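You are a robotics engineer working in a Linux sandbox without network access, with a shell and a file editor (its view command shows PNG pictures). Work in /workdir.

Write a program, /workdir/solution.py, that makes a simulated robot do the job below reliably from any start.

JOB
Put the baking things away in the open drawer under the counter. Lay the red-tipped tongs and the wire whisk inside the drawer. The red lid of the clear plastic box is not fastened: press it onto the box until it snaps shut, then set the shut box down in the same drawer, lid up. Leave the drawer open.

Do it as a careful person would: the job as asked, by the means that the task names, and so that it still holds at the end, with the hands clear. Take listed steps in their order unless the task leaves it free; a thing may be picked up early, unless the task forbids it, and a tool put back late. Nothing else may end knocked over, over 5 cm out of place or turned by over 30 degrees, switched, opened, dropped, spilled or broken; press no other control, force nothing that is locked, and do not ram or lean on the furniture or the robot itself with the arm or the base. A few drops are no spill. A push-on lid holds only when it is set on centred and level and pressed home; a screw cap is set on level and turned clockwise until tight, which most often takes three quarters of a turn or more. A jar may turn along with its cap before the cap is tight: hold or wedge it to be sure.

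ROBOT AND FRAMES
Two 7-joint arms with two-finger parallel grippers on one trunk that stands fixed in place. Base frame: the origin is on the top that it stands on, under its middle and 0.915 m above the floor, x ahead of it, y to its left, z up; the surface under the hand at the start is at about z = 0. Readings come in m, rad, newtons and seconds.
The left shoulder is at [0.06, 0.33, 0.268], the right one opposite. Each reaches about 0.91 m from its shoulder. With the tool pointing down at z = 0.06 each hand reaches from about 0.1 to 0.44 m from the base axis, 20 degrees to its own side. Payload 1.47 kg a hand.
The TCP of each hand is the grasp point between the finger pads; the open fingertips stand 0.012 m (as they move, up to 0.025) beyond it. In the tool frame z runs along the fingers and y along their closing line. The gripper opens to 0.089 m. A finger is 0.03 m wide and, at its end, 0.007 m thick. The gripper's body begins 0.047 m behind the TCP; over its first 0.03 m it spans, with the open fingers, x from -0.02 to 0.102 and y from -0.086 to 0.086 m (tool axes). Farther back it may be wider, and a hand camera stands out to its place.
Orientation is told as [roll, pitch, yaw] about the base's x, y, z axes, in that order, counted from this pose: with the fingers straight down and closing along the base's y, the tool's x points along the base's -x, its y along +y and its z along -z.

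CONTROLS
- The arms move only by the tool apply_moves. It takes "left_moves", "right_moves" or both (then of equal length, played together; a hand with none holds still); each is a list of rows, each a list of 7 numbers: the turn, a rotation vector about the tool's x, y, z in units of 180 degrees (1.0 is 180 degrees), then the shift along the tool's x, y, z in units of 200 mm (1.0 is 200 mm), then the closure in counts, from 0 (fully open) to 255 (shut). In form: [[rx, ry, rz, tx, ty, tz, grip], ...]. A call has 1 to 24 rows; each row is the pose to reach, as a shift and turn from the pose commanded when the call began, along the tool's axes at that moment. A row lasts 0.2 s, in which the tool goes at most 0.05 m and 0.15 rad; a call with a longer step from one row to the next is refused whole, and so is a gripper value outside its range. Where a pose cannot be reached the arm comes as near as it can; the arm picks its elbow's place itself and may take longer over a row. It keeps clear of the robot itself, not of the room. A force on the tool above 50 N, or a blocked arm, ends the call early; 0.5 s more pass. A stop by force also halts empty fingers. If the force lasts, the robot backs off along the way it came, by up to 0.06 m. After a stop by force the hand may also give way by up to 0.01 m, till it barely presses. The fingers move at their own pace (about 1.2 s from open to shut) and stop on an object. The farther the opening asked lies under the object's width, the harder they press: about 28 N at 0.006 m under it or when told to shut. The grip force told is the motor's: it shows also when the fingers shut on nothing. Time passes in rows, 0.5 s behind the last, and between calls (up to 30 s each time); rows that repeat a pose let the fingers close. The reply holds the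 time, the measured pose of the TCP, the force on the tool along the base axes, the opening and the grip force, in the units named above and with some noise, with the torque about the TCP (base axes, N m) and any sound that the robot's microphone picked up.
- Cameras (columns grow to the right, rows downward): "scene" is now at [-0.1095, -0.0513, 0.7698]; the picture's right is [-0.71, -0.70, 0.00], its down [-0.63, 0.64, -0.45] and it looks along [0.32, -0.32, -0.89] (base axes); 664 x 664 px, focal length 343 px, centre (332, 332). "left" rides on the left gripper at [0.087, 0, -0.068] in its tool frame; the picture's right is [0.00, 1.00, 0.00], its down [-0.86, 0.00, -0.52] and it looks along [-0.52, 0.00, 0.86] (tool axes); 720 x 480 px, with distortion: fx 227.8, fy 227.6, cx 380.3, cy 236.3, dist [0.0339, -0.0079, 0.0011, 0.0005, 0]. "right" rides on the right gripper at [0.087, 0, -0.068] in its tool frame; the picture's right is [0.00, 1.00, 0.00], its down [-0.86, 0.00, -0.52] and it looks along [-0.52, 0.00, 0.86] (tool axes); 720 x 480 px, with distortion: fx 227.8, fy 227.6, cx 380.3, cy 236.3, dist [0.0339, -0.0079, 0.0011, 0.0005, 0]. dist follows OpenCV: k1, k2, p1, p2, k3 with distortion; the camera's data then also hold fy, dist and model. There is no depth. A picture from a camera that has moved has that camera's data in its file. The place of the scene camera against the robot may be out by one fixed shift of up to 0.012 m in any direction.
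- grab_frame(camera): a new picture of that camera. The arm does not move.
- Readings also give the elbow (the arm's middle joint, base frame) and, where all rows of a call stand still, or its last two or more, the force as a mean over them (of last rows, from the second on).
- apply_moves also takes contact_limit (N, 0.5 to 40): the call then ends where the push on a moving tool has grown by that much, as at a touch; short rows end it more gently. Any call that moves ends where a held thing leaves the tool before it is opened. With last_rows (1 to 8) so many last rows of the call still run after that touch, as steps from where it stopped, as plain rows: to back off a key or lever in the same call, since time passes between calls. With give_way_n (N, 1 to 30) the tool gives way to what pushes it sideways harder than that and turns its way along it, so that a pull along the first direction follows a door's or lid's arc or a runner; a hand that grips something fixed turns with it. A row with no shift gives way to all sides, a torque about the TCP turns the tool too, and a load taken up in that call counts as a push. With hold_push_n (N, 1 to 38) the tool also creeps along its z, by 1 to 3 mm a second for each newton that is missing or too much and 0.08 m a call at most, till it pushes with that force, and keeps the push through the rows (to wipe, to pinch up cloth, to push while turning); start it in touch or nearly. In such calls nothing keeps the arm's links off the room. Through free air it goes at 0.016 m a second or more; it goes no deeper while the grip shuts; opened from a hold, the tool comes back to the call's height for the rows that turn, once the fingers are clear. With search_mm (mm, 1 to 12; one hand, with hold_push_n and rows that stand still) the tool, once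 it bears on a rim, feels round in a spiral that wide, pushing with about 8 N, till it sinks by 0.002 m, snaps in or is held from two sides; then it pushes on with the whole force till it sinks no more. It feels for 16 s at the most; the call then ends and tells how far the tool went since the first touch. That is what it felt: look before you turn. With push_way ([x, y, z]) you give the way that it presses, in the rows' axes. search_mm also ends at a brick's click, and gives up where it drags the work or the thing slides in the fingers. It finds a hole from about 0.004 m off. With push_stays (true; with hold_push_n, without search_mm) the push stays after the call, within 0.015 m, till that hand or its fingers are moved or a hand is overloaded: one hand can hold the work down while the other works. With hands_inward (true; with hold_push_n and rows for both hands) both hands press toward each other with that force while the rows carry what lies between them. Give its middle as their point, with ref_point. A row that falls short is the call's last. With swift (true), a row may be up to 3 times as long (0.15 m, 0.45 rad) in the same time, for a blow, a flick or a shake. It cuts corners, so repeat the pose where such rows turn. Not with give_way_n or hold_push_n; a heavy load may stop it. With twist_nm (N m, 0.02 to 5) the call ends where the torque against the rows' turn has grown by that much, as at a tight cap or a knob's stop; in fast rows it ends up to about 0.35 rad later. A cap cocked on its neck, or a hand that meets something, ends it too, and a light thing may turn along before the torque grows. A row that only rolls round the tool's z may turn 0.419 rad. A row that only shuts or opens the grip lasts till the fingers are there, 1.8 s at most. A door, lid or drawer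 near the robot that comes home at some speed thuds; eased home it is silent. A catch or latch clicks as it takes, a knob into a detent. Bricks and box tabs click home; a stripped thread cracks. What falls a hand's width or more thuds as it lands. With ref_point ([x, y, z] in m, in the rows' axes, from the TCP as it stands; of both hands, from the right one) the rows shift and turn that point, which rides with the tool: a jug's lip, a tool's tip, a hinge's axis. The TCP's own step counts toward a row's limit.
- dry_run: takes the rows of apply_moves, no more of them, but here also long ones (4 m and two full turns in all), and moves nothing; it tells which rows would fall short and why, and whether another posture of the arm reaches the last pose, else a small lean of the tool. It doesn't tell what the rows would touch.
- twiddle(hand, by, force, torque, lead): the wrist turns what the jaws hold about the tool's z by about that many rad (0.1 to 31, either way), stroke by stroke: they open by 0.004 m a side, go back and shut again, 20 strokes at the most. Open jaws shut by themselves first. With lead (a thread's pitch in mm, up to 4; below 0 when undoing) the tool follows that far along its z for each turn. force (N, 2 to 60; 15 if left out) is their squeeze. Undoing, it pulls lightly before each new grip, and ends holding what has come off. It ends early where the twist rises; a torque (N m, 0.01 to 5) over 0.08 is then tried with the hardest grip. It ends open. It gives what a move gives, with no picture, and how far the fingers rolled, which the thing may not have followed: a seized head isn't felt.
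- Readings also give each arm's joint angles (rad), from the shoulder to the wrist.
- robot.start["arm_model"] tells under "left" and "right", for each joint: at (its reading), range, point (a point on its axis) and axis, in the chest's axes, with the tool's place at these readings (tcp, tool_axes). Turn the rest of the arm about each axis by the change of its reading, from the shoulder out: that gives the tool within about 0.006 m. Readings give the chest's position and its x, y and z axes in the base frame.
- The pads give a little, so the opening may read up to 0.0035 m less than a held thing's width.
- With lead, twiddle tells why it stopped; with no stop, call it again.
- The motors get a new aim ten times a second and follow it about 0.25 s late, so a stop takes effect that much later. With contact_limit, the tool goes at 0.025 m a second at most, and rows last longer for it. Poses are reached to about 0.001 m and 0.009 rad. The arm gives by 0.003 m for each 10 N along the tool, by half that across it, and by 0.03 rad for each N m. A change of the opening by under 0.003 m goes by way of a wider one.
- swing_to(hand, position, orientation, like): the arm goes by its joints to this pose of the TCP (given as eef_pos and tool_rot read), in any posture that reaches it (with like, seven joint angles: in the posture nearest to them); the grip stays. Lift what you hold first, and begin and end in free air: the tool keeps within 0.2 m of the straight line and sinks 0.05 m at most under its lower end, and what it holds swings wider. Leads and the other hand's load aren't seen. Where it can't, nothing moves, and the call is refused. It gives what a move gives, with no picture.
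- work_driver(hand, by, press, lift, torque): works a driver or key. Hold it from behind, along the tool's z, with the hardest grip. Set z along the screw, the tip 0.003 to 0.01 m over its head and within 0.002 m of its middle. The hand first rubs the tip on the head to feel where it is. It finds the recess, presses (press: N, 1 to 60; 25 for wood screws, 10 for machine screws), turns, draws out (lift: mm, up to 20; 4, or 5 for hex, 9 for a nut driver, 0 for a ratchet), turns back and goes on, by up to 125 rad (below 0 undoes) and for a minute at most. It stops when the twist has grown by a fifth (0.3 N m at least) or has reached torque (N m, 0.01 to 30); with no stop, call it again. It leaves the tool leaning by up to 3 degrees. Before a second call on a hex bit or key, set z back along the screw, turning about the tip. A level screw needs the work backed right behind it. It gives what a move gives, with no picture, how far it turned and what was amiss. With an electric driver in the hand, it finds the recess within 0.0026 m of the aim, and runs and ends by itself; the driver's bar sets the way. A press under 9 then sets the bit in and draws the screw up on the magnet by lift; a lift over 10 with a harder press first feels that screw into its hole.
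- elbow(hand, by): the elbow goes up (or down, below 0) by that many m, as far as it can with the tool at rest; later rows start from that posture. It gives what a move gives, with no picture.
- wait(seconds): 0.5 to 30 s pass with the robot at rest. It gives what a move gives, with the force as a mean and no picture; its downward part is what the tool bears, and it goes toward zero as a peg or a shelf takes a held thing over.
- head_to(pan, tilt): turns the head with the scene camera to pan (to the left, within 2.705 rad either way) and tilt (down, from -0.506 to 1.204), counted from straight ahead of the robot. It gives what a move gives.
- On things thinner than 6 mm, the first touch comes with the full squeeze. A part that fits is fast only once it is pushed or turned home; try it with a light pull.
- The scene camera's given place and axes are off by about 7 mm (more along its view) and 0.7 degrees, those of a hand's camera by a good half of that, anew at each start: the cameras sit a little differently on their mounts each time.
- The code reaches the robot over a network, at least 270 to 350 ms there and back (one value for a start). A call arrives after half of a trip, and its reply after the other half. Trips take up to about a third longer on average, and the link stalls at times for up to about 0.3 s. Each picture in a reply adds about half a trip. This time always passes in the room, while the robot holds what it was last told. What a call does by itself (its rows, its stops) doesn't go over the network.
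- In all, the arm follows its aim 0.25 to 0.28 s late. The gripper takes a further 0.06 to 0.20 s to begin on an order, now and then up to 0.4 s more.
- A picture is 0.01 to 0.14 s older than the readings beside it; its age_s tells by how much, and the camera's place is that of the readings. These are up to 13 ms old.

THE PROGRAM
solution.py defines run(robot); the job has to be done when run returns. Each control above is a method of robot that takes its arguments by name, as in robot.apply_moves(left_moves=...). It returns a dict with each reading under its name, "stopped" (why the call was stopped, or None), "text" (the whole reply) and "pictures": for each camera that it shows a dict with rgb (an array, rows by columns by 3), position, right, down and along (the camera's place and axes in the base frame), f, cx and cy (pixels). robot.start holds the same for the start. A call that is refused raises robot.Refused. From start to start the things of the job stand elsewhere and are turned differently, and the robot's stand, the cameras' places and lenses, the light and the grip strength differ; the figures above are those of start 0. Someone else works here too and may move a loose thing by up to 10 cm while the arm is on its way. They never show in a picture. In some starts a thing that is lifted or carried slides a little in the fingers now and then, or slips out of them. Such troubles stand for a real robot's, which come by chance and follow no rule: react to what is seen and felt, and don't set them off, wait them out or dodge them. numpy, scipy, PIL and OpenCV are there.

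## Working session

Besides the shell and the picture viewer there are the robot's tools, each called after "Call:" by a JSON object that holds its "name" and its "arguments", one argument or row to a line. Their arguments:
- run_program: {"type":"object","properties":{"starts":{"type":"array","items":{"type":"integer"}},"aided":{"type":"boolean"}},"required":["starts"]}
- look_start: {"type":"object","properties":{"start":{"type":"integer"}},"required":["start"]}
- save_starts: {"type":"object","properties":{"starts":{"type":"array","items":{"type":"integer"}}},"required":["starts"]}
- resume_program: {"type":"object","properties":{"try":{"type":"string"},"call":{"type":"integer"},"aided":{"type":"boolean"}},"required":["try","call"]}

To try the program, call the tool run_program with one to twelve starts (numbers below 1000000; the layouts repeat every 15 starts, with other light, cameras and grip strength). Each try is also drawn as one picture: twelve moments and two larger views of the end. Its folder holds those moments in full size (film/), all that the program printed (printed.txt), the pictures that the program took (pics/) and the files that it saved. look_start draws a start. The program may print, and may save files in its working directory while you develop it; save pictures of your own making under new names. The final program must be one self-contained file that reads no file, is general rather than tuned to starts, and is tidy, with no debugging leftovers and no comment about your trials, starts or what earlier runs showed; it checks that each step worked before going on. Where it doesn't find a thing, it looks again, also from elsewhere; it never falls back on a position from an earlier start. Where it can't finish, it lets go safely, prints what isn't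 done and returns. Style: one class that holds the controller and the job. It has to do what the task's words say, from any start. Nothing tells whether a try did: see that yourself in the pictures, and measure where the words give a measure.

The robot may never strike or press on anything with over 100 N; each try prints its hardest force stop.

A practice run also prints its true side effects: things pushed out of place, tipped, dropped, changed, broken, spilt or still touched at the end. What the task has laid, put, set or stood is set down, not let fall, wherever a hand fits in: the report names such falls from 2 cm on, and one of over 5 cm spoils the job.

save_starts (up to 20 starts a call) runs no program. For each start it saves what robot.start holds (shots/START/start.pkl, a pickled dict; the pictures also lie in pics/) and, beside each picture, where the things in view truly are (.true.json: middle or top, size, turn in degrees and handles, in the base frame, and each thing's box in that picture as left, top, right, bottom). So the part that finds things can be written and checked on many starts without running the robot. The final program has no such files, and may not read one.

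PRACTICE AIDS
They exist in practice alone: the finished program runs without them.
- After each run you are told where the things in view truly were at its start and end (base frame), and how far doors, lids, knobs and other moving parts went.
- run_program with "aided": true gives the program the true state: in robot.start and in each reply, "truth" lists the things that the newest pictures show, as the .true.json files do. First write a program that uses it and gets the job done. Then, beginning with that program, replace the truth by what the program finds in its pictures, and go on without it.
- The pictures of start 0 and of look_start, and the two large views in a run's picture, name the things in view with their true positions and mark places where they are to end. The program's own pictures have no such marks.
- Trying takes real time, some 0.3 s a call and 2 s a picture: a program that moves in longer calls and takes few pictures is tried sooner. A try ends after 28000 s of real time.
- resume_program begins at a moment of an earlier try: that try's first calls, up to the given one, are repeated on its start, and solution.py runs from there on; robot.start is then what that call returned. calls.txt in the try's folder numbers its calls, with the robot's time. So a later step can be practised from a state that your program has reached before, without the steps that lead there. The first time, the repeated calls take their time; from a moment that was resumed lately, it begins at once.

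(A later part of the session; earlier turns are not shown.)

View /tmp/m_scene.png

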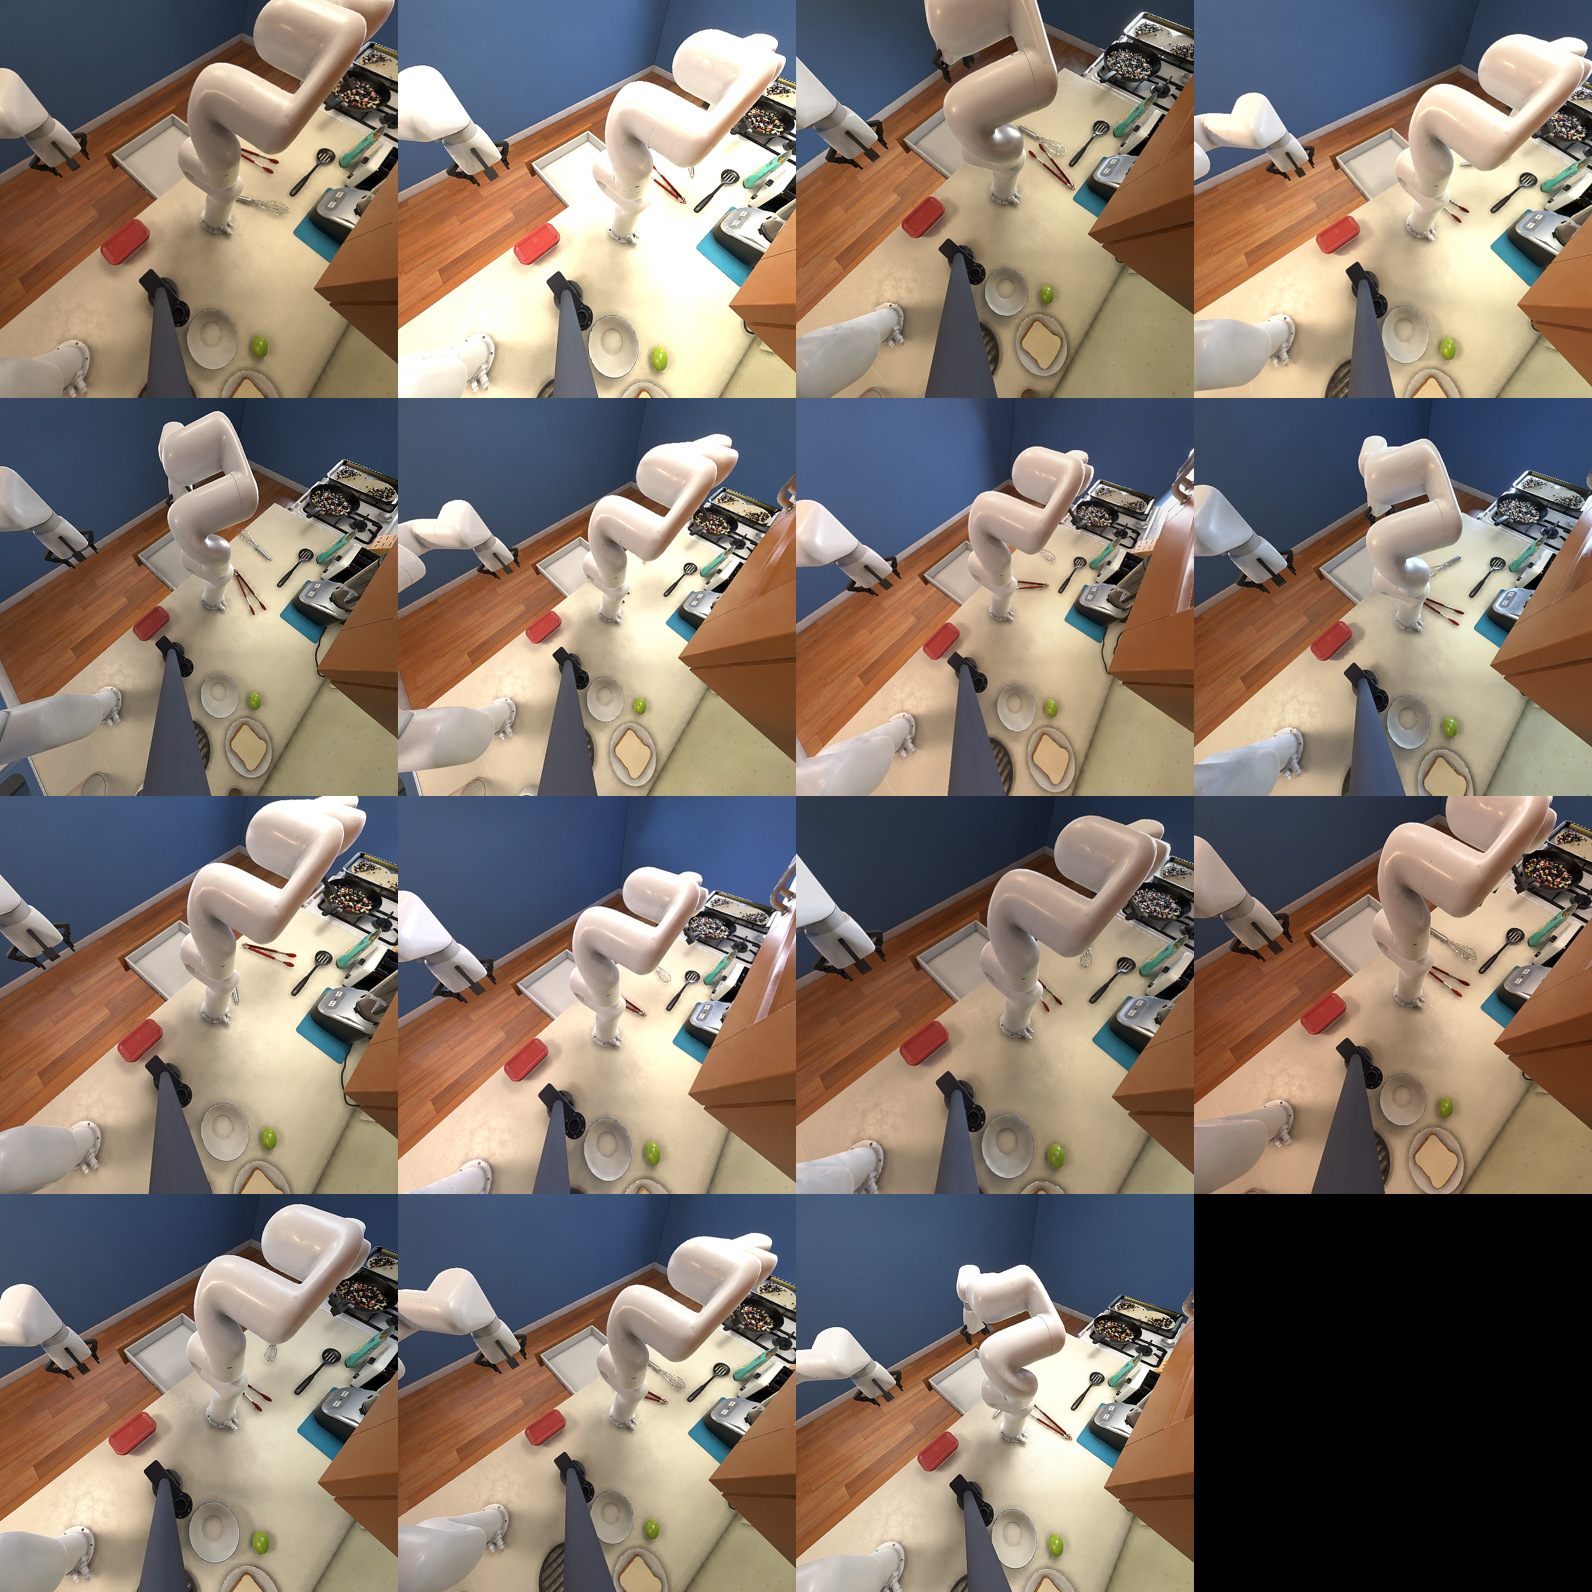

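View /tmp/m_right.png

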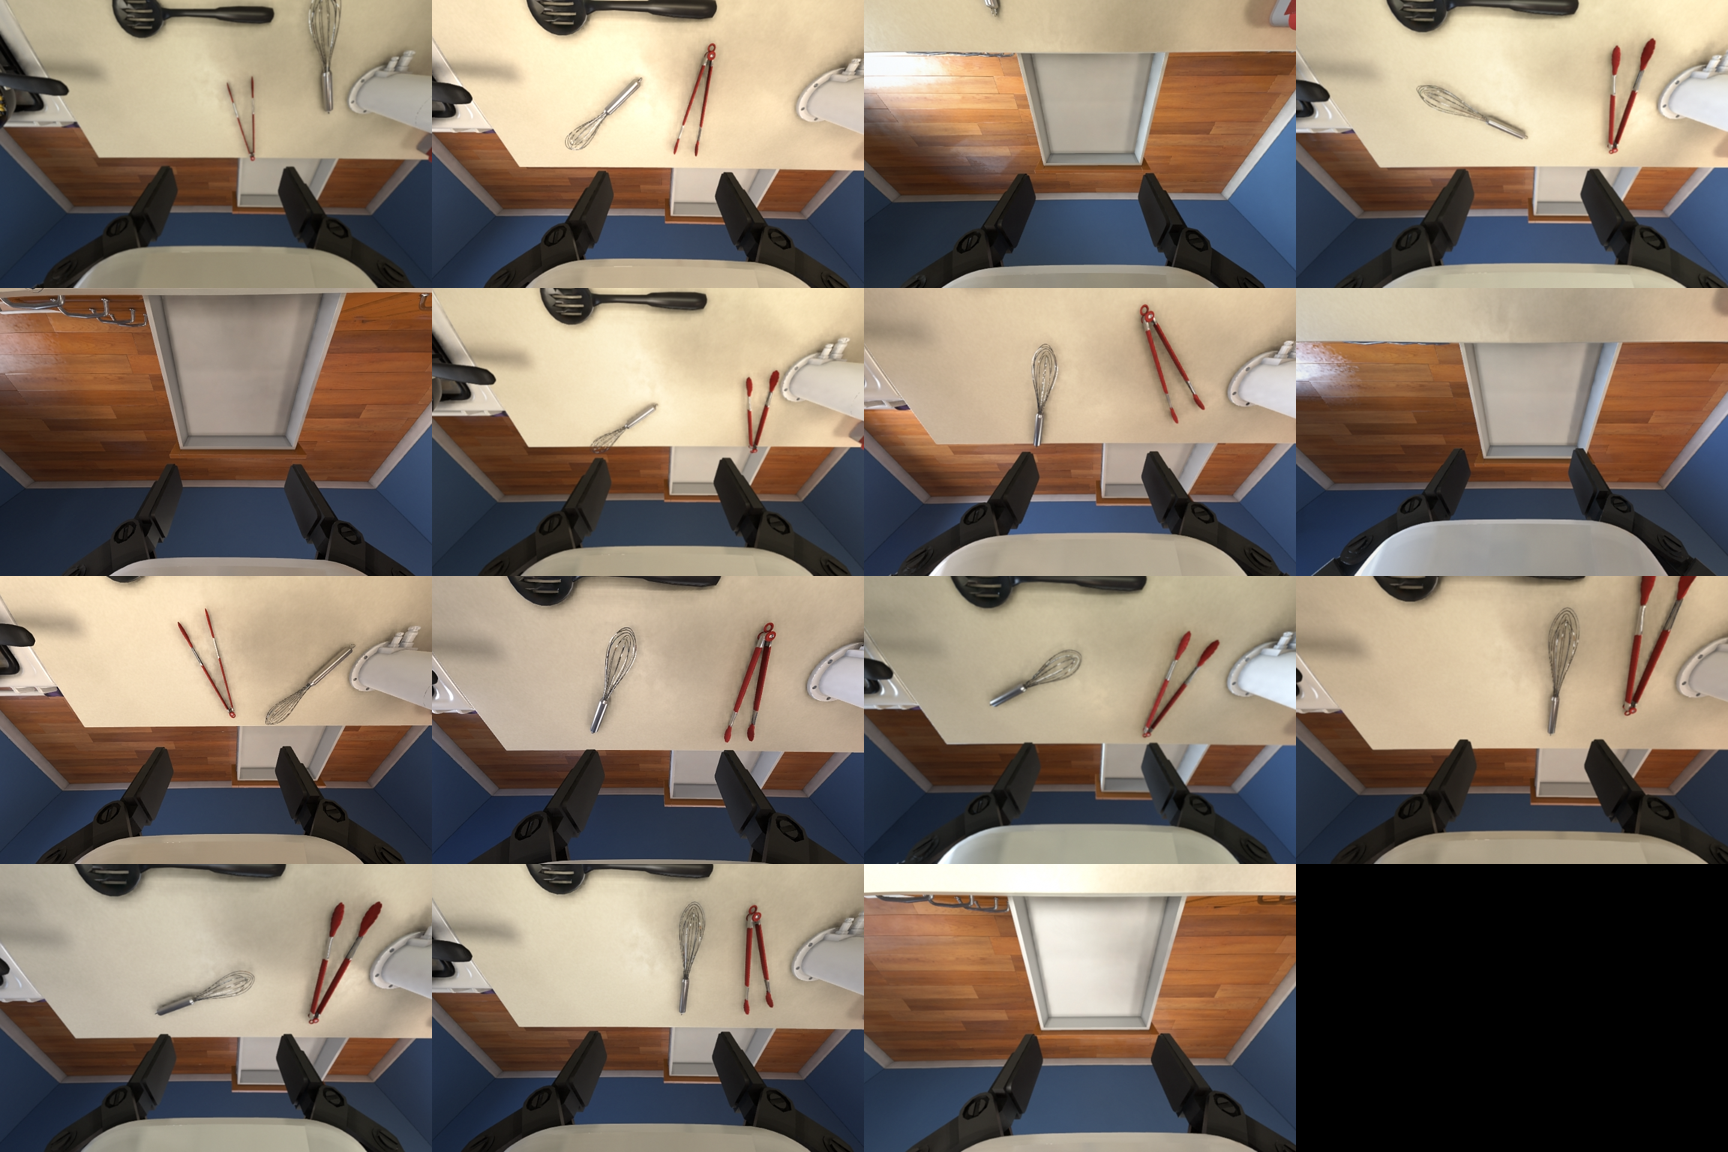

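```bash
mkdir -p /workdir/dev; cd /workdir; cat > dev/base.py <<'EOF'
import numpy as np, cv2, pickle, time
from scipy.spatial.transform import Rotation as Rot
R0 = np.diag([-1.0, 1.0, -1.0])
def rpy(r, p, y):
    return Rot.from_euler('xyz', [r, p, y]).as_matrix() @ R0
def deg(r, p, y):
    return rpy(*np.radians([r, p, y]))
class Ctl:
    def __init__(s, robot):
        s.r = robot; s.last = robot.start; s.grip = {'left': 0, 'right': 0}; s.n = 0
    def pose(s, h):
        return np.array(s.last[h + '_eef_pos']), rpy(*s.last[h + '_tool_rot'])
    def take(s, rep, show=False):
        s.last = {**s.last, **rep}
        if show: print(rep['text'])
        return rep
    def rows(s, h, p, R, grip, step=0.04, ang=0.13, n=None):
        p0, Ra = s.pose(h)
        d = Ra.T @ (np.array(p) - p0); w = Rot.from_matrix(Ra.T @ R).as_rotvec()
        if n is None: n = max(1, int(np.ceil(max(np.linalg.norm(d) / step, np.linalg.norm(w) / ang))))
        return [[*(w * k / n / np.pi), *(d * k / n / 0.2), grip] for k in range(1, n + 1)]
    def go(s, h, p, R=None, grip=None, step=0.04, ang=0.13, show=False, hold=0, **kw):
        if R is None: R = s.pose(h)[1]
        if grip is not None: s.grip[h] = grip
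        for _ in range(5):
            rows = s.rows(h, p, R, s.grip[h], step, ang)
            rows += [rows[-1]] * hold
            rep = s.take(s.r.apply_moves(**{h + '_moves': [[float(x) for x in r] for r in rows[:24]]}, **kw), show)
            if len(rows) <= 24 or rep['stopped']: break
        print('go', h, np.round(p, 3), '->', rep[h + '_eef_pos'], rep[h + '_tool_rot'], 'F', rep[h + '_force'], 'w', rep[h + '_grip_width'], 'ff', rep[h+'_finger_force'], 'stop', rep['stopped'], 'q', rep[h + '_joint angles'], 't', rep['time_s'])
        return rep
    def pic(s, cam, name):
        rep = s.take(s.r.grab_frame(camera=cam))
        pc = rep['pictures'][cam]
        pickle.dump({**pc, 'state': {k: v for k, v in s.last.items() if k not in ('pictures',)}}, open(f'{name}.pkl', 'wb'))
        cv2.imwrite(f'{name}.png', pc['rgb'][..., ::-1])
        return pc
EOF
cat > dev/e1.py <<'EOF'
def run(robot):
    c = Ctl(robot)
    print([m for m in dir(robot) if not m.startswith('_')])
    rep = c.go('left', [0.36, 0.02, 0.25], deg(0, 0, 0), show=True)
    print(rep.keys(), rep.get('pictures', {}).keys())
    rep = robot.dry_run(left_moves=c.rows('left', [0.22, -0.02, 0.2], deg(0, 0, -90), 0, n=1))
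    print(rep)
    c.go('left', [0.22, 0.0, 0.2], deg(0, 0, -90))
    rep = c.take(robot.grab_frame(camera='left')); print(rep.keys(), rep['text'])
    c.pic('left', 'a')
    c.go('left', [0.22, 0.03, 0.12], deg(0, 0, -90))
    c.pic('left', 'b')
    c.go('left', [0.22, 0.16, 0.12], deg(0, 0, -90))
    c.go('left', [0.22, 0.16, 0.04], deg(0, 0, -90))
    c.pic('left', 'c')
    c.go('left', [0.22, 0.16, 0.15], deg(0, 0, -90))
    c.go('left', [0.34, -0.02, 0.15], deg(0, 0, -179))
    c.go('left', [0.34, -0.02, 0.0], deg(0, 0, -179))
    c.pic('left', 'd')
    c.go('left', [0.36, -0.02, -0.04], deg(0, 0, -179))
    c.pic('left', 'e')
    c.pic('scene', 'f')
EOF
cat dev/base.py dev/e1.py > solution.py
```

```text
(no output)
```

Call:
{"name": "run_program", "arguments": {
  "starts": [0],
  "aided": true
}}

```text
start 0: the program ran to its end; ended at 19 s after 17 calls; force stops 0; side effects: none; picture: runs/002_start0/film.png
truly, at the start (base frame, m): tongs middle [0.16, -0.687, 0.015], turned -167.0 degrees; narrow cupboard drawer inside top [0.462, -0.46, -0.156], turned 90.0 degrees; whisk middle [-0.007, -0.492, 0.027], turned -155.0 degrees; food box middle [0.22, -0.02, 0.03], turned 90.0 degrees; lid middle [0.22, -0.02, 0.061], turned 90.0 degrees; black slotted spoon middle [-0.1, -0.805, 0.015], turned -90.0 degrees; blender power key middle [-0.231, -0.7, 0.096], slid to -0.0 (shut 0.0, open 0.002); blender pulse key middle [-0.231, -0.64, 0.096], slid to -0.0 (shut 0.0, open 0.002); blender jar middle [-0.331, -0.645, 0.257], turned 90.0 degrees; browning dial middle [-0.228, -0.862, 0.049], turned to 100.0 degrees (shut 0.0, open 240.0); open bag of shredded cheese middle [-0.185, -0.988, 0.095], turned 88.0 degrees
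truly, at the end (base frame, m): tongs middle [0.16, -0.687, 0.015], turned -167.0 degrees; narrow cupboard drawer inside top [0.462, -0.46, -0.156], turned 90.0 degrees; whisk middle [-0.007, -0.492, 0.027], turned -155.0 degrees; food box middle [0.22, -0.02, 0.03], turned 90.0 degrees; lid middle [0.22, -0.02, 0.061], turned 90.0 degrees; black slotted spoon middle [-0.1, -0.805, 0.015], turned -90.0 degrees; blender power key middle [-0.231, -0.7, 0.096], slid to -0.0 (shut 0.0, open 0.002); blender pulse key middle [-0.231, -0.64, 0.096], slid to -0.0 (shut 0.0, open 0.002); blender jar middle [-0.331, -0.645, 0.257], turned 90.0 degrees; browning dial middle [-0.228, -0.862, 0.049], turned to 100.0 degrees (shut 0.0, open 240.0); open bag of shredded cheese middle [-0.185, -0.988, 0.095], turned 88.0 degrees
truly, parts that move: blender power key slides from 0 (shut) to 2 (open) mm: -0 at the start, -0 to -0 on the way, -0 at the end; blender pulse key slides from 0 (shut) to 2 (open) mm: -0 at the start, -0 to -0 on the way, -0 at the end; browning dial turns from 0 (shut) to 240 (open) degrees: 100 at the start, 100 to 100 on the way, 100 at the end
002, 0.032], 'handles': [[-0.1, -0.7, 0.014]]}, {'name': 'blender power key', 'centre': [-0.231, -0.7, 0.096], 'handles': [[-0.23, -0.7, 0.098]], 'moves': 'slides', 'axis': [-0.62, 0.0, -0.79], 'now': -0.0, 'shut_open': [0.0, 0.002]}, {'name': 'blender pulse key', 'centre': [-0.231, -0.64, 0.096], 'handles': [[-0.23, -0.64, 0.098]], 'moves': 'slides', 'axis': [-0.62, 0.0, -0.79], 'now': -0.0, 'shut_open': [0.0, 0.002]}, {'name': 'blender jar', 'centre': [-0.331, -0.645, 0.257], 'size': [0.19, 0.136, 0.215], 'yaw': 90.0, 'tilt': 0, 'foot_top_z': [0.149, 0.364]}, {'name': 'browning dial', 'centre': [-0.228, -0.862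, 0.049], 'handles': [[-0.228, -0.862, 0.049]], 'moves': 'turns', 'axis': [-1.0, 0.0, 0.0], 'pivot': [-0.235, -0.862, 0.049], 'now': 100.0, 'shut_open': [0.0, 240.0]}, {'name': 'open bag of shredded cheese', 'centre': [-0.185, -0.988, 0.095], 'size': [0.129, 0.061, 0.19], 'yaw': 88.0, 'tilt': 0, 'foot_top_z': [0.0, 0.19]}], 'pictures': {}}
go left [0.22 0.   0.2 ] -> [0.218, 0.0024, 0.2023] [0.002, 0.002, -1.571] F [0.6, -0.1, -0.2] w 0.0892 ff 0.0 stop None q [2.32, -0.707, -1.037, 2.407, -0.639, 1.223, -3.053] t 5.3
dict_keys(['stopped', 'text', 'taken', 'truth', 'pictures']) taken
go left [0.22 0.03 0.12] -> [0.2198, 0.0299, 0.119] [-0.005, 0.0, -1.576] F [0.7, 0.1, -0.2] w 0.0892 ff 0.1 stop None q [2.361, -0.808, -1.25, 2.587, -0.881, 1.086, -2.962] t 7.7
go left [0.22 0.16 0.12] -> [0.2216, 0.1603, 0.1213] [0.004, -0.002, -1.566] F [0.7, -0.2, -0.1] w 0.0892 ff 0.2 stop None q [1.873, -1.361, -1.056, 2.883, -1.026, 1.491, -3.06] t 10.0
go left [0.22 0.16 0.04] -> [0.2184, 0.1623, 0.0377] [-0.005, 0.004, -1.571] F [-0.2, -0.5, -0.1] w 0.0892 ff 0.1 stop None q [1.887, -1.264, -1.431, 2.957, -1.37, 1.299, -3.018] t 11.5
go left [0.22 0.16 0.15] -> [0.2234, 0.1591, 0.1538] [0.0, -0.003, -1.571] F [-0.3, -0.4, -0.2] w 0.0892 ff 0.0 stop None q [1.934, -1.414, -0.96, 2.815, -0.944, 1.6, -3.044] t 13.4
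go left [ 0.34 -0.02  0.15] -> [0.246, 0.12, 0.1513] [0.002, -0.002, -1.909] F [-0.4, -1.1, -0.5] w 0.0892 ff 0.0 stop None q [2.534, -2.021, -0.981, 2.632, -1.279, 2.244, -3.063] t 14.9
go left [ 0.34 -0.02  0.  ] -> [0.2457, 0.119, 0.1514] [0.004, 0.004, -1.91] F [0.2, 1.1, 0.0] w 0.0892 ff 0.1 stop None q [2.541, -2.012, -0.983, 2.63, -1.281, 2.243, -3.058] t 16.0
go left [ 0.36 -0.02 -0.04] -> [0.2451, 0.1182, 0.1503] [0.004, 0.004, -1.918] F [0.8, 0.3, -0.3] w 0.0892 ff 0.0 stop None q [2.541, -2.016, -0.986, 2.632, -1.285, 2.241, -3.065] t 17.6
```

```bash
cd /workdir/runs/002_start0; ls . pics film; cut -c1-700 printed.txt | head -50; cat calls.txt | cut -c1-250; python3 -c "
from PIL import Image
ims=[Image.open(n+'.png') for n in 'abcd']
M=Image.new('RGB',(1440,960))
for i,im in enumerate(ims): M.paste(im,((i%2)*720,(i//2)*480))
M.save('/tmp/m.png')"
```

```text
.:
a.pkl
a.png
b.pkl
b.png
c.pkl
c.png
calls.txt
d.pkl
d.png
e.pkl
e.png
f.pkl
f.png
film
film.png
pics
printed.txt
solution.py

film:
00_0s.png
01_0s.png
02_5s.png
03_5s.png
04_11s.png
05_11s.png
06_18s.png
07_18s.png
08_19s.png
09_19s.png
10_19s.png
11_19s.png

pics:
000_left.json
000_left.png
000_right.json
000_right.png
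000_scene.json
000_scene.png
005_left.json
005_left.png
006_left.json
006_left.png
008_left.json
008_left.png
012_left.json
012_left.png
016_left.json
016_left.png
019_left.json
019_left.png
020_scene.json
020_scene.png
['Refused', 'start']
time_s: 1.5
left_eef_pos: [0.3604, 0.0178, 0.2482]
left_tool_rot: [-0.002, -0.002, 0.002]
left_force: [-0.5, 0.4, 0.5]
left_ft_torque: [0.0, -0.02, 0.01]
left_grip_width: 0.0892
left_finger_force: 0.0
left_joint angles: [0.684, -0.136, 0.113, 2.131, 0.016, 1.143, -2.349]
left_elbow: [0.0656, 0.318, 0.5673]
right_eef_pos: [0.0685, -0.7304, 0.3414]
right_tool_rot: [0.0, 0.0, 0.0]
right_force: [-0.3, -0.2, -1.1]
right_ft_torque: [0.01, 0.0, 0.0]
right_grip_width: 0.0889
right_finger_force: 0.1
right_joint angles: [-1.457, -0.265, -0.08, 1.99, -0.021, 1.415, 1.611]
right_elbow: [0.0513, -0.3049, 0.5653]
left joints allow a turn about the tool's z of: [0.698, -5.411]
chest position: [0.0001, 0.0001, 0.2681]
chest axes: [[1.0, 0.0, 0.0], [0.0, 1.0, 0.0], [0.0, 0.0, 1.0]]
head pan, tilt: [-0.794, 1.103]
go left [0.36 0.02 0.25] -> [0.3604, 0.0178, 0.2482] [-0.002, -0.002, 0.002] F [-0.5, 0.4, 0.5] w 0.0892 ff 0.0 stop None q [0.684, -0.136, 0.113, 2.131, 0.016, 1.143, -2.349] t 1.5
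dict_keys(['stopped', 'text', 'time_s', 'left_eef_pos', 'left_tool_rot', 'left_force', 'left_ft_torque', 'left_grip_width', 'left_finger_force', 'left_joint angles', 'left_elbow', 'right_eef_pos', 'right_tool_rot', 'right_force', 'right_ft_torque', 'right_grip_width', 'right_finger_force', 'right_joint angles', 'right_elbow', "left joints allow a turn about the tool's z of", 'chest position', 'chest axes', 'head pan, tilt', 'truth', 'pictures']) dict_keys([])
{'stopped': None, 'text': 'every row is in reach', 'every row is in reach': '', 'truth': [{'name': 'tongs', 'centre': [0.16, -0.687, 0.015], 'size': [0.269, 0.045, 0.03], 'yaw': -167.0, 'tilt': 0, 'foot_top_z': [0.0, 0.03], 'handles': [[0.188, -0.666, 0.015]]}, {'name': 'narrow cupboard drawer inside', 'top': [0.462, -0.46, -0.156], 'size': [0.411, 0.486], 'yaw': 90.0}, {'name': 'whisk', 'centre': [-0.007, -0.492, 0.027], 'size': [0.289, 0.056, 0.053], 'yaw': -155.0, 'tilt': 0, 'foot_top_z': [0.0, 0.053], 'handles': [[0.065, -0.457, 0.014]]}, {'name': 'food box', 'centre': [0.22, -0.02, 0.03], 'size': [0.162, 0.09, 0.061], 'yaw': 90.0, 'tilt': 0, 'foot_top_z': [0.0, 0.061]}, {'name': 'lid', 
go left [0.22 0.   0.2 ] -> [0.218, 0.0024, 0.2023] [0.002, 0.002, -1.571] F [0.6, -0.1, -0.2] w 0.0892 ff 0.0 stop None q [2.32, -0.707, -1.037, 2.407, -0.639, 1.223, -3.053] t 5.3
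dict_keys(['stopped', 'text', 'taken', 'truth', 'pictures']) taken
go left [0.22 0.03 0.12] -> [0.2198, 0.0299, 0.119] [-0.005, 0.0, -1.576] F [0.7, 0.1, -0.2] w 0.0892 ff 0.1 stop None q [2.361, -0.808, -1.25, 2.587, -0.881, 1.086, -2.962] t 7.7
go left [0.22 0.16 0.12] -> [0.2216, 0.1603, 0.1213] [0.004, -0.002, -1.566] F [0.7, -0.2, -0.1] w 0.0892 ff 0.2 stop None q [1.873, -1.361, -1.056, 2.883, -1.026, 1.491, -3.06] t 10.0
go left [0.22 0.16 0.04] -> [0.2184, 0.1623, 0.0377] [-0.005, 0.004, -1.571] F [-0.2, -0.5, -0.1] w 0.0892 ff 0.1 stop None q [1.887, -1.264, -1.431, 2.957, -1.37, 1.299, -3.018] t 11.5
go left [0.22 0.16 0.15] -> [0.2234, 0.1591, 0.1538] [0.0, -0.003, -1.571] F [-0.3, -0.4, -0.2] w 0.0892 ff 0.0 stop None q [1.934, -1.414, -0.96, 2.815, -0.944, 1.6, -3.044] t 13.4
go left [ 0.34 -0.02  0.15] -> [0.246, 0.12, 0.1513] [0.002, -0.002, -1.909] F [-0.4, -1.1, -0.5] w 0.0892 ff 0.0 stop None q [2.534, -2.021, -0.981, 2.632, -1.279, 2.244, -3.063] t 14.9
go left [ 0.34 -0.02  0.  ] -> [0.2457, 0.119, 0.1514] [0.004, 0.004, -1.91] F [0.2, 1.1, 0.0] w 0.0892 ff 0.1 stop None q [2.541, -2.012, -0.983, 2.63, -1.281, 2.243, -3.058] t 16.0
go left [ 0.36 -0.02 -0.04] -> [0.2451, 0.1182, 0.1503] [0.004, 0.004, -1.918] F [0.8, 0.3, -0.3] w 0.0892 ff 0.0 stop None q [2.541, -2.016, -0.986, 2.632, -1.285, 2.241, -3.065] t 17.6
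1 1.5 s apply_moves
2 1.8 s dry_run
3 5.3 s apply_moves
4 5.7 s grab_frame
5 6.1 s grab_frame
6 7.7 s apply_moves
7 8.1 s grab_frame
8 10.0 s apply_moves
9 11.5 s apply_moves
10 11.8 s grab_frame
11 13.4 s apply_moves
12 14.9 s apply_moves
13 16.0 s apply_moves
14 16.4 s grab_frame
15 17.6 s apply_moves
16 17.9 s grab_frame
17 18.5 s grab_frame
```

View /tmp/m.png

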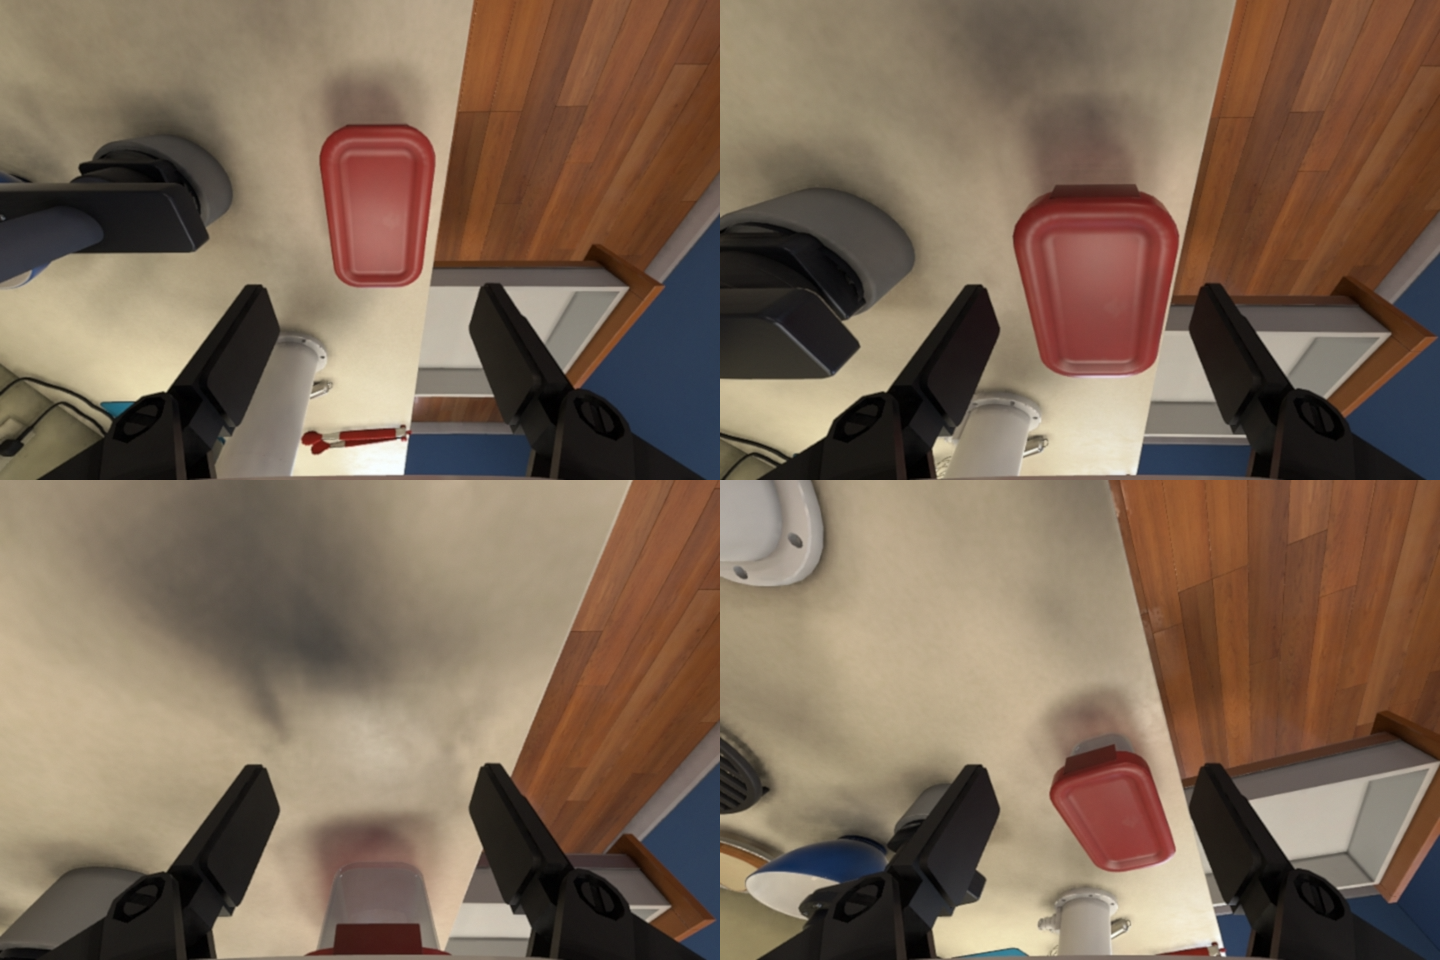

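View /workdir/runs/002_start0/film.png

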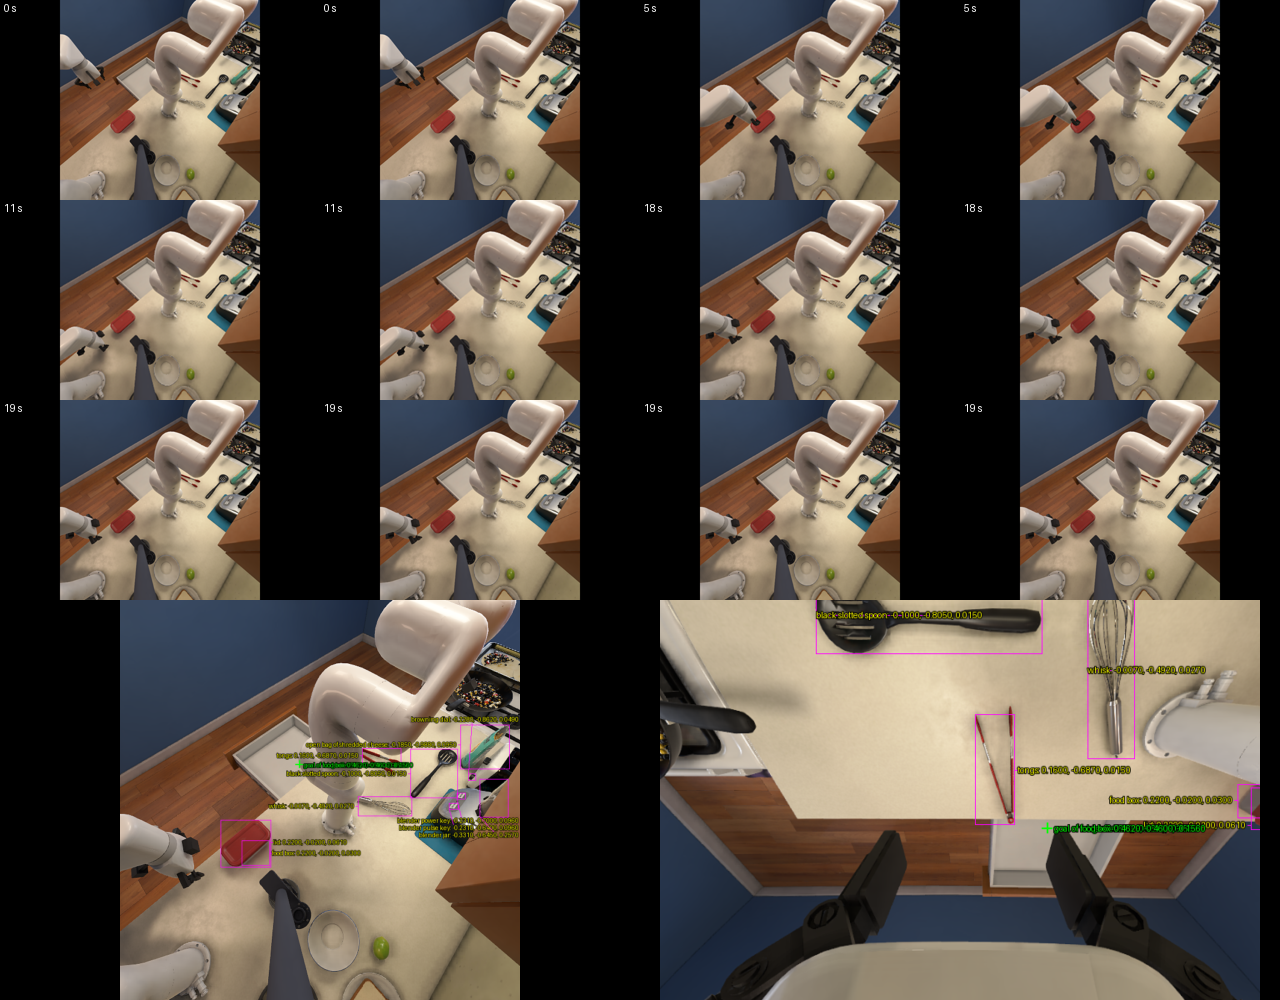

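```bash
cd /workdir; cat >> dev/base.py <<'EOF'

class Kin:
    def __init__(s, start, h):
        m = start['arm_model'][h]
        C = np.array(start['chest position'])
        s.at = np.array(m['at']); s.lo, s.hi = np.array(m['range']).T
        s.pt = np.array(m['point']) + C; s.ax = np.array(m['axis']); s.ax /= np.linalg.norm(s.ax, axis=1)[:, None]
        s.tcp = np.array(m['tcp']) + C; s.R = np.array(m['tool_axes']).T
    def fk(s, q):
        R = np.eye(3); t = np.zeros(3); P = []; A = []
        for i in range(7):
            P.append(R @ s.pt[i] + t); A.append(R @ s.ax[i])
            a = s.ax[i]; K = np.array([[0, -a[2], a[1]], [a[2], 0, -a[0]], [-a[1], a[0], 0]]); d = q[i] - s.at[i]
            Ri = np.eye(3) + np.sin(d) * K + (1 - np.cos(d)) * K @ K
            t = t + R @ (s.pt[i] - Ri @ s.pt[i]); R = R @ Ri
        return R @ s.tcp + t, R @ s.R, np.array(P), np.array(A)
    def ik(s, p, R, q0, it=80):
        q = np.array(q0, float)
        for _ in range(it):
            x, Rx, P, A = s.fk(q)
            e = np.r_[p - x, 0.3 * Rot.from_matrix(R @ Rx.T).as_rotvec()]
            if np.linalg.norm(e) < 1e-4: break
            J = np.r_[np.cross(A, x - P).T, 0.3 * A.T]
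            dq = J.T @ np.linalg.solve(J @ J.T + 1e-4 * np.eye(6), e)
            q = np.clip(q + dq / max(1, np.abs(dq).max() / 0.3), s.lo + 0.03, s.hi - 0.03)
        return q, np.linalg.norm(e)
EOF
cat > /tmp/t.py <<'EOF'
exec(open('/workdir/dev/base.py').read())
st=pickle.load(open('/workdir/shots/0/start.pkl','rb'))
np.set_printoptions(precision=3,suppress=True,linewidth=150)
for h in ['left','right']:
    k=Kin(st,h)
    x,R,P,A=k.fk(np.zeros(7)); print(h,x,R,P,A,sep='\n')
k=Kin(st,'left')
print(k.fk([2.361, -0.808, -1.25, 2.587, -0.881, 1.086, -2.962])[:2], rpy(-0.005, 0.0, -1.576))
k=Kin(st,'right')
for p,R in [([0.42,-0.3,0.2],deg(0,0,90)),([0.42,-0.02,0.1],deg(0,0,170)),([0.42,-0.02,0.0],deg(0,-30,180)),([0.42,-0.02,0.0],deg(0,-30,160)),([0.22,-0.07,0.025],deg(0,-45,90)),([0.22,-0.07,0.025],deg(0,-60,90)),([0.27,-0.07,0.025],deg(0,-60,135))]:
    q,e=k.ik(np.array(p),R,[0.6,0,0,1.3,0,1.3,0]); print(p,q,e,k.fk(q)[2][[3,4,6]].ravel())
print(deg(0,-45,90))
EOF
python3 /tmp/t.py
```

```text
left
[-0.041  0.33   1.15 ]
[[-1.  0. -0.]
 [-0. -1. -0.]
 [-0. -0.  1.]]
[[ 0.06   0.33   0.268]
 [ 0.06   0.33   0.268]
 [ 0.06   0.33   0.561]
 [ 0.113  0.33   0.561]
 [ 0.035  0.33   0.904]
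 [ 0.035  0.33   0.904]
 [-0.041  0.33   1.001]]
[[ 0.  0. -1.]
 [-0.  1.  0.]
 [ 0.  0. -1.]
 [-0.  1.  0.]
 [ 0.  0. -1.]
 [-0.  1.  0.]
 [ 0.  0. -1.]]
right
[-0.041 -0.33   1.151]
[[-1.  0.  0.]
 [-0. -1.  0.]
 [ 0.  0.  1.]]
[[ 0.06  -0.33   0.268]
 [ 0.06  -0.33   0.268]
 [ 0.06  -0.33   0.561]
 [ 0.113 -0.33   0.561]
 [ 0.035 -0.33   0.904]
 [ 0.035 -0.33   0.904]
 [-0.041 -0.33   1.001]]
[[ 0.  0.  1.]
 [ 0.  1.  0.]
 [-0. -0.  1.]
 [ 0.  1.  0.]
 [ 0. -0.  1.]
 [ 0.  1. -0.]
 [ 0.  0.  1.]]
(array([0.22 , 0.031, 0.119]), array([[ 0.006,  1.   , -0.006],
       [ 1.   , -0.006,  0.003],
       [ 0.003, -0.006, -1.   ]])) [[ 0.005  1.    -0.005]
 [ 1.    -0.005  0.   ]
 [ 0.    -0.005 -1.   ]]
[0.42, -0.3, 0.2] [ 0.183 -0.336 -0.094  2.462 -0.036  1.014  1.684] 1.2991254765373595e-06 [ 0.015 -0.343  0.562  0.345 -0.309  0.447  0.42  -0.3    0.35 ]
[0.42, -0.02, 0.1] [ 0.603  0.199  0.11   2.195 -0.032  0.749  0.909] 2.7527245825027907e-06 [ 0.147 -0.263  0.545  0.364 -0.071  0.347  0.42  -0.02   0.25 ]
[0.42, -0.02, 0.0] [0.563 0.69  0.026 1.751 0.288 1.163 0.41 ] 1.1375868439869717e-05 [ 0.251 -0.207  0.461  0.483 -0.05   0.249  0.495 -0.02   0.13 ]
[0.42, -0.02, 0.0] [0.524 0.622 0.023 1.885 0.456 1.029 0.578] 4.061575452254177e-06 [ 0.244 -0.222  0.476  0.47  -0.082  0.246  0.49  -0.046  0.13 ]
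[0.22, -0.07, 0.025] [ 0.981 -0.062 -0.201  2.952  2.124  0.62   0.292] 7.361505007309751e-06 [ 0.087 -0.308  0.564  0.198 -0.193  0.251  0.22  -0.176  0.131]
[0.22, -0.07, 0.025] [ 0.831  0.121 -0.325  2.988  2.049  1.062  0.061] 2.1619048389437667e-05 [ 0.13  -0.279  0.553  0.215 -0.246  0.214  0.22  -0.2    0.1  ]
[0.27, -0.07, 0.025] [ 0.498  0.418 -0.142  2.423  1.049  1.237  0.27 ] 1.8779560442693357e-05 [ 0.21  -0.257  0.515  0.381 -0.21   0.212  0.362 -0.162  0.1  ]
[[-0.    -1.     0.   ]
 [-0.707  0.     0.707]
 [-0.707  0.    -0.707]]
```

```bash
cd /workdir; cat >> dev/base.py <<'EOF'

def to_rpy(R):
    return [float(x) for x in Rot.from_matrix(R @ R0.T).as_euler('xyz')]
def swing(c, h, p, R, seed):
    k = Kin(c.r.start, h)
    q, e = k.ik(np.array(p, float), R, seed)
    rep = c.take(c.r.swing_to(hand=h, position=[float(x) for x in p], orientation=to_rpy(R), like=[float(x) for x in q]))
    print('swing', h, p, np.round(q, 2), '->', rep[h + '_eef_pos'], rep[h + '_tool_rot'], rep[h + '_joint angles'], rep['stopped'], rep['time_s'])
    return rep
EOF
cat > dev/e2.py <<'EOF'
def run(robot):
    c = Ctl(robot)
    c.go('left', [0.4, 0.3, 0.28], deg(0, 0, 0))
    swing(c, 'right', [0.45, -0.46, 0.2], deg(0, 0, 180), [-0.3, 0, 0, 2, 0, 1.2, 0])
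    c.pic('right', 'a')
    c.go('right', [0.42, -0.02, 0.2], deg(0, 0, 180))
    c.pic('right', 'b')
    c.go('right', [0.37, -0.02, 0.0], deg(0, -30, 180))
    c.pic('right', 'c')
    c.go('right', [0.38, -0.02, -0.07], deg(0, -40, 180))
    c.pic('right', 'd')
    c.go('right', [0.38, -0.02, 0.05], deg(0, -40, 180))
    c.go('right', [0.35, -0.1, 0.1], deg(0, -55, 135))
    c.go('right', [0.22, -0.14, 0.1], deg(0, -60, 90))
    c.pic('right', 'e')
    c.go('right', [0.22, -0.14, 0.03], deg(0, -60, 90))
    c.pic('right', 'f')
    c.pic('scene', 'g')
EOF
cat dev/base.py dev/e2.py > solution.py; cat > dev/mont.py <<'EOF'
import sys, glob
from PIL import Image
# usage: mont.py cols scale files...
cols=int(sys.argv[1]); k=float(sys.argv[2]); fs=sys.argv[3:]
ims=[Image.open(f).convert('RGB') for f in fs]
w=int(max(i.size[0] for i in ims)*k); h=int(max(i.size[1] for i in ims)*k)
M=Image.new('RGB',(w*cols,h*((len(ims)+cols-1)//cols)))
for i,im in enumerate(ims): M.paste(im.resize((int(im.size[0]*k),int(im.size[1]*k)),Image.LANCZOS),((i%cols)*w,(i//cols)*h))
M.save('/tmp/m.png')
EOF
```

```text
(no output)
```

Call:
{"name": "run_program", "arguments": {
  "starts": [0]
}}

```text
start 0: the program ran to its end; ended at 25 s after 16 calls; force stops 1, the hardest at 50 N; side effects: none; picture: runs/003_start0/film.png
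truly, at the start (base frame, m): tongs middle [0.16, -0.687, 0.015], turned -167.0 degrees; narrow cupboard drawer inside top [0.462, -0.46, -0.156], turned 90.0 degrees; whisk middle [-0.007, -0.492, 0.027], turned -155.0 degrees; food box middle [0.22, -0.02, 0.03], turned 90.0 degrees; lid middle [0.22, -0.02, 0.061], turned 90.0 degrees; black slotted spoon middle [-0.1, -0.805, 0.015], turned -90.0 degrees; blender power key middle [-0.231, -0.7, 0.096], slid to -0.0 (shut 0.0, open 0.002); blender pulse key middle [-0.231, -0.64, 0.096], slid to -0.0 (shut 0.0, open 0.002); blender jar middle [-0.331, -0.645, 0.257], turned 90.0 degrees; browning dial middle [-0.228, -0.862, 0.049], turned to 100.0 degrees (shut 0.0, open 240.0); open bag of shredded cheese middle [-0.185, -0.988, 0.095], turned 88.0 degrees
truly, at the end (base frame, m): tongs middle [0.16, -0.687, 0.015], turned -167.0 degrees; narrow cupboard drawer inside top [0.462, -0.46, -0.156], turned 90.0 degrees; whisk middle [-0.007, -0.492, 0.027], turned -155.0 degrees; food box middle [0.22, -0.02, 0.03], turned 90.0 degrees; lid middle [0.22, -0.02, 0.061], turned 90.0 degrees; cereal bowl middle [-0.195, -0.025, 0.034], turned 90.0 degrees
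truly, parts that move: blender power key slides from 0 (shut) to 2 (open) mm: -0 at the start, -0 to -0 on the way, -0 at the end; blender pulse key slides from 0 (shut) to 2 (open) mm: -0 at the start, -0 to -0 on the way, -0 at the end; browning dial turns from 0 (shut) to 240 (open) degrees: 100 at the start, 100 to 100 on the way, 100 at the end; narrow cupboard drawer slides from 0 (shut) to 475 (open) mm: 475 at the start, 475 to 475 on the way, 475 at the end; left wide cupboard door turns from 0 (shut) to 108 (open) degrees: 0 at the start, 0 to 0 on the way, 0 at the end
go left [0.4  0.3  0.28] -> [0.4007, 0.3013, 0.2791] [0.0, 0.0, 0.0] F [-0.5, 0.4, 0.4] w 0.0892 ff 0.0 stop None q [0.375, -0.48, -0.241, 2.334, -0.115, 1.276, -2.946] t 3.5
swing right [0.45, -0.46, 0.2] [-0.31 -0.16 -0.01  2.3  -0.    1.   -0.32] -> [0.4497, -0.4596, 0.2001] [0.0, -0.005, -3.138] [-0.368, -0.161, 0.045, 2.297, 0.007, 1.009, -0.33] None 6.7
go right [ 0.42 -0.02  0.2 ] -> [0.4199, -0.0208, 0.203] [0.001, 0.003, 3.14] F [-0.1, 0.8, -0.3] w 0.0889 ff 0.1 stop None q [0.126, 0.049, 0.595, 2.068, -0.037, 1.033, 0.74] t 10.5
go right [ 0.37 -0.02  0.  ] -> [0.3724, -0.0184, -0.001] [-0.002, -0.518, -3.138] F [0.6, 0.4, 0.8] w 0.0889 ff 0.0 stop None q [0.168, 0.663, 0.517, 1.946, -0.002, 1.025, 0.654] t 13.1
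go right [ 0.38 -0.02 -0.07] -> [0.3799, -0.0193, -0.0716] [0.001, -0.702, 3.136] F [1.0, -0.2, 0.1] w 0.0889 ff 0.6 stop None q [0.18, 0.976, 0.48, 1.691, -0.026, 1.147, 0.611] t 14.8
go right [ 0.38 -0.02  0.05] -> [0.3807, -0.0219, 0.0483] [0.002, -0.697, 3.134] F [-0.6, -0.2, -0.4] w 0.0889 ff 0.0 stop None q [0.117, 0.707, 0.55, 1.759, 0.059, 1.332, 0.632] t 17.1
go right [ 0.35 -0.1   0.1 ] -> [0.3497, -0.1008, 0.1011] [0.003, -0.961, 2.356] F [-0.7, 0.1, 1.0] w 0.0889 ff 0.0 stop None q [-0.3, 0.323, 0.546, 2.272, 0.668, 1.246, 0.611] t 19.3
go right [ 0.22 -0.14  0.1 ] -> [0.2427, -0.1333, 0.0996] [-0.019, -1.037, 1.723] F [0.9, 0.7, 0.3] w 0.0889 ff 0.0 stop None q [-0.428, -0.358, 0.534, 3.021, 1.374, 1.269, 0.433] t 21.4
go right [ 0.22 -0.14  0.03] -> [0.228, -0.1365, 0.0502] [-0.01, -1.042, 1.627] F [0.4, -0.1, 0.0] w 0.0889 ff 0.0 stop stopped in row 2 (right hand): the force on the tool passed its limit at 50 N (the readings are from after the stop); the commanded pose is now the measured one q [-0.106, -0.082, 0.218, 3.056, 1.545, 1.056, 0.185] t 23.7
```

```bash
cd /workdir/runs/003_start0; python3 ../../dev/mont.py 2 1 a.png b.png c.png d.png e.png f.png
```

```text
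(no output)
```

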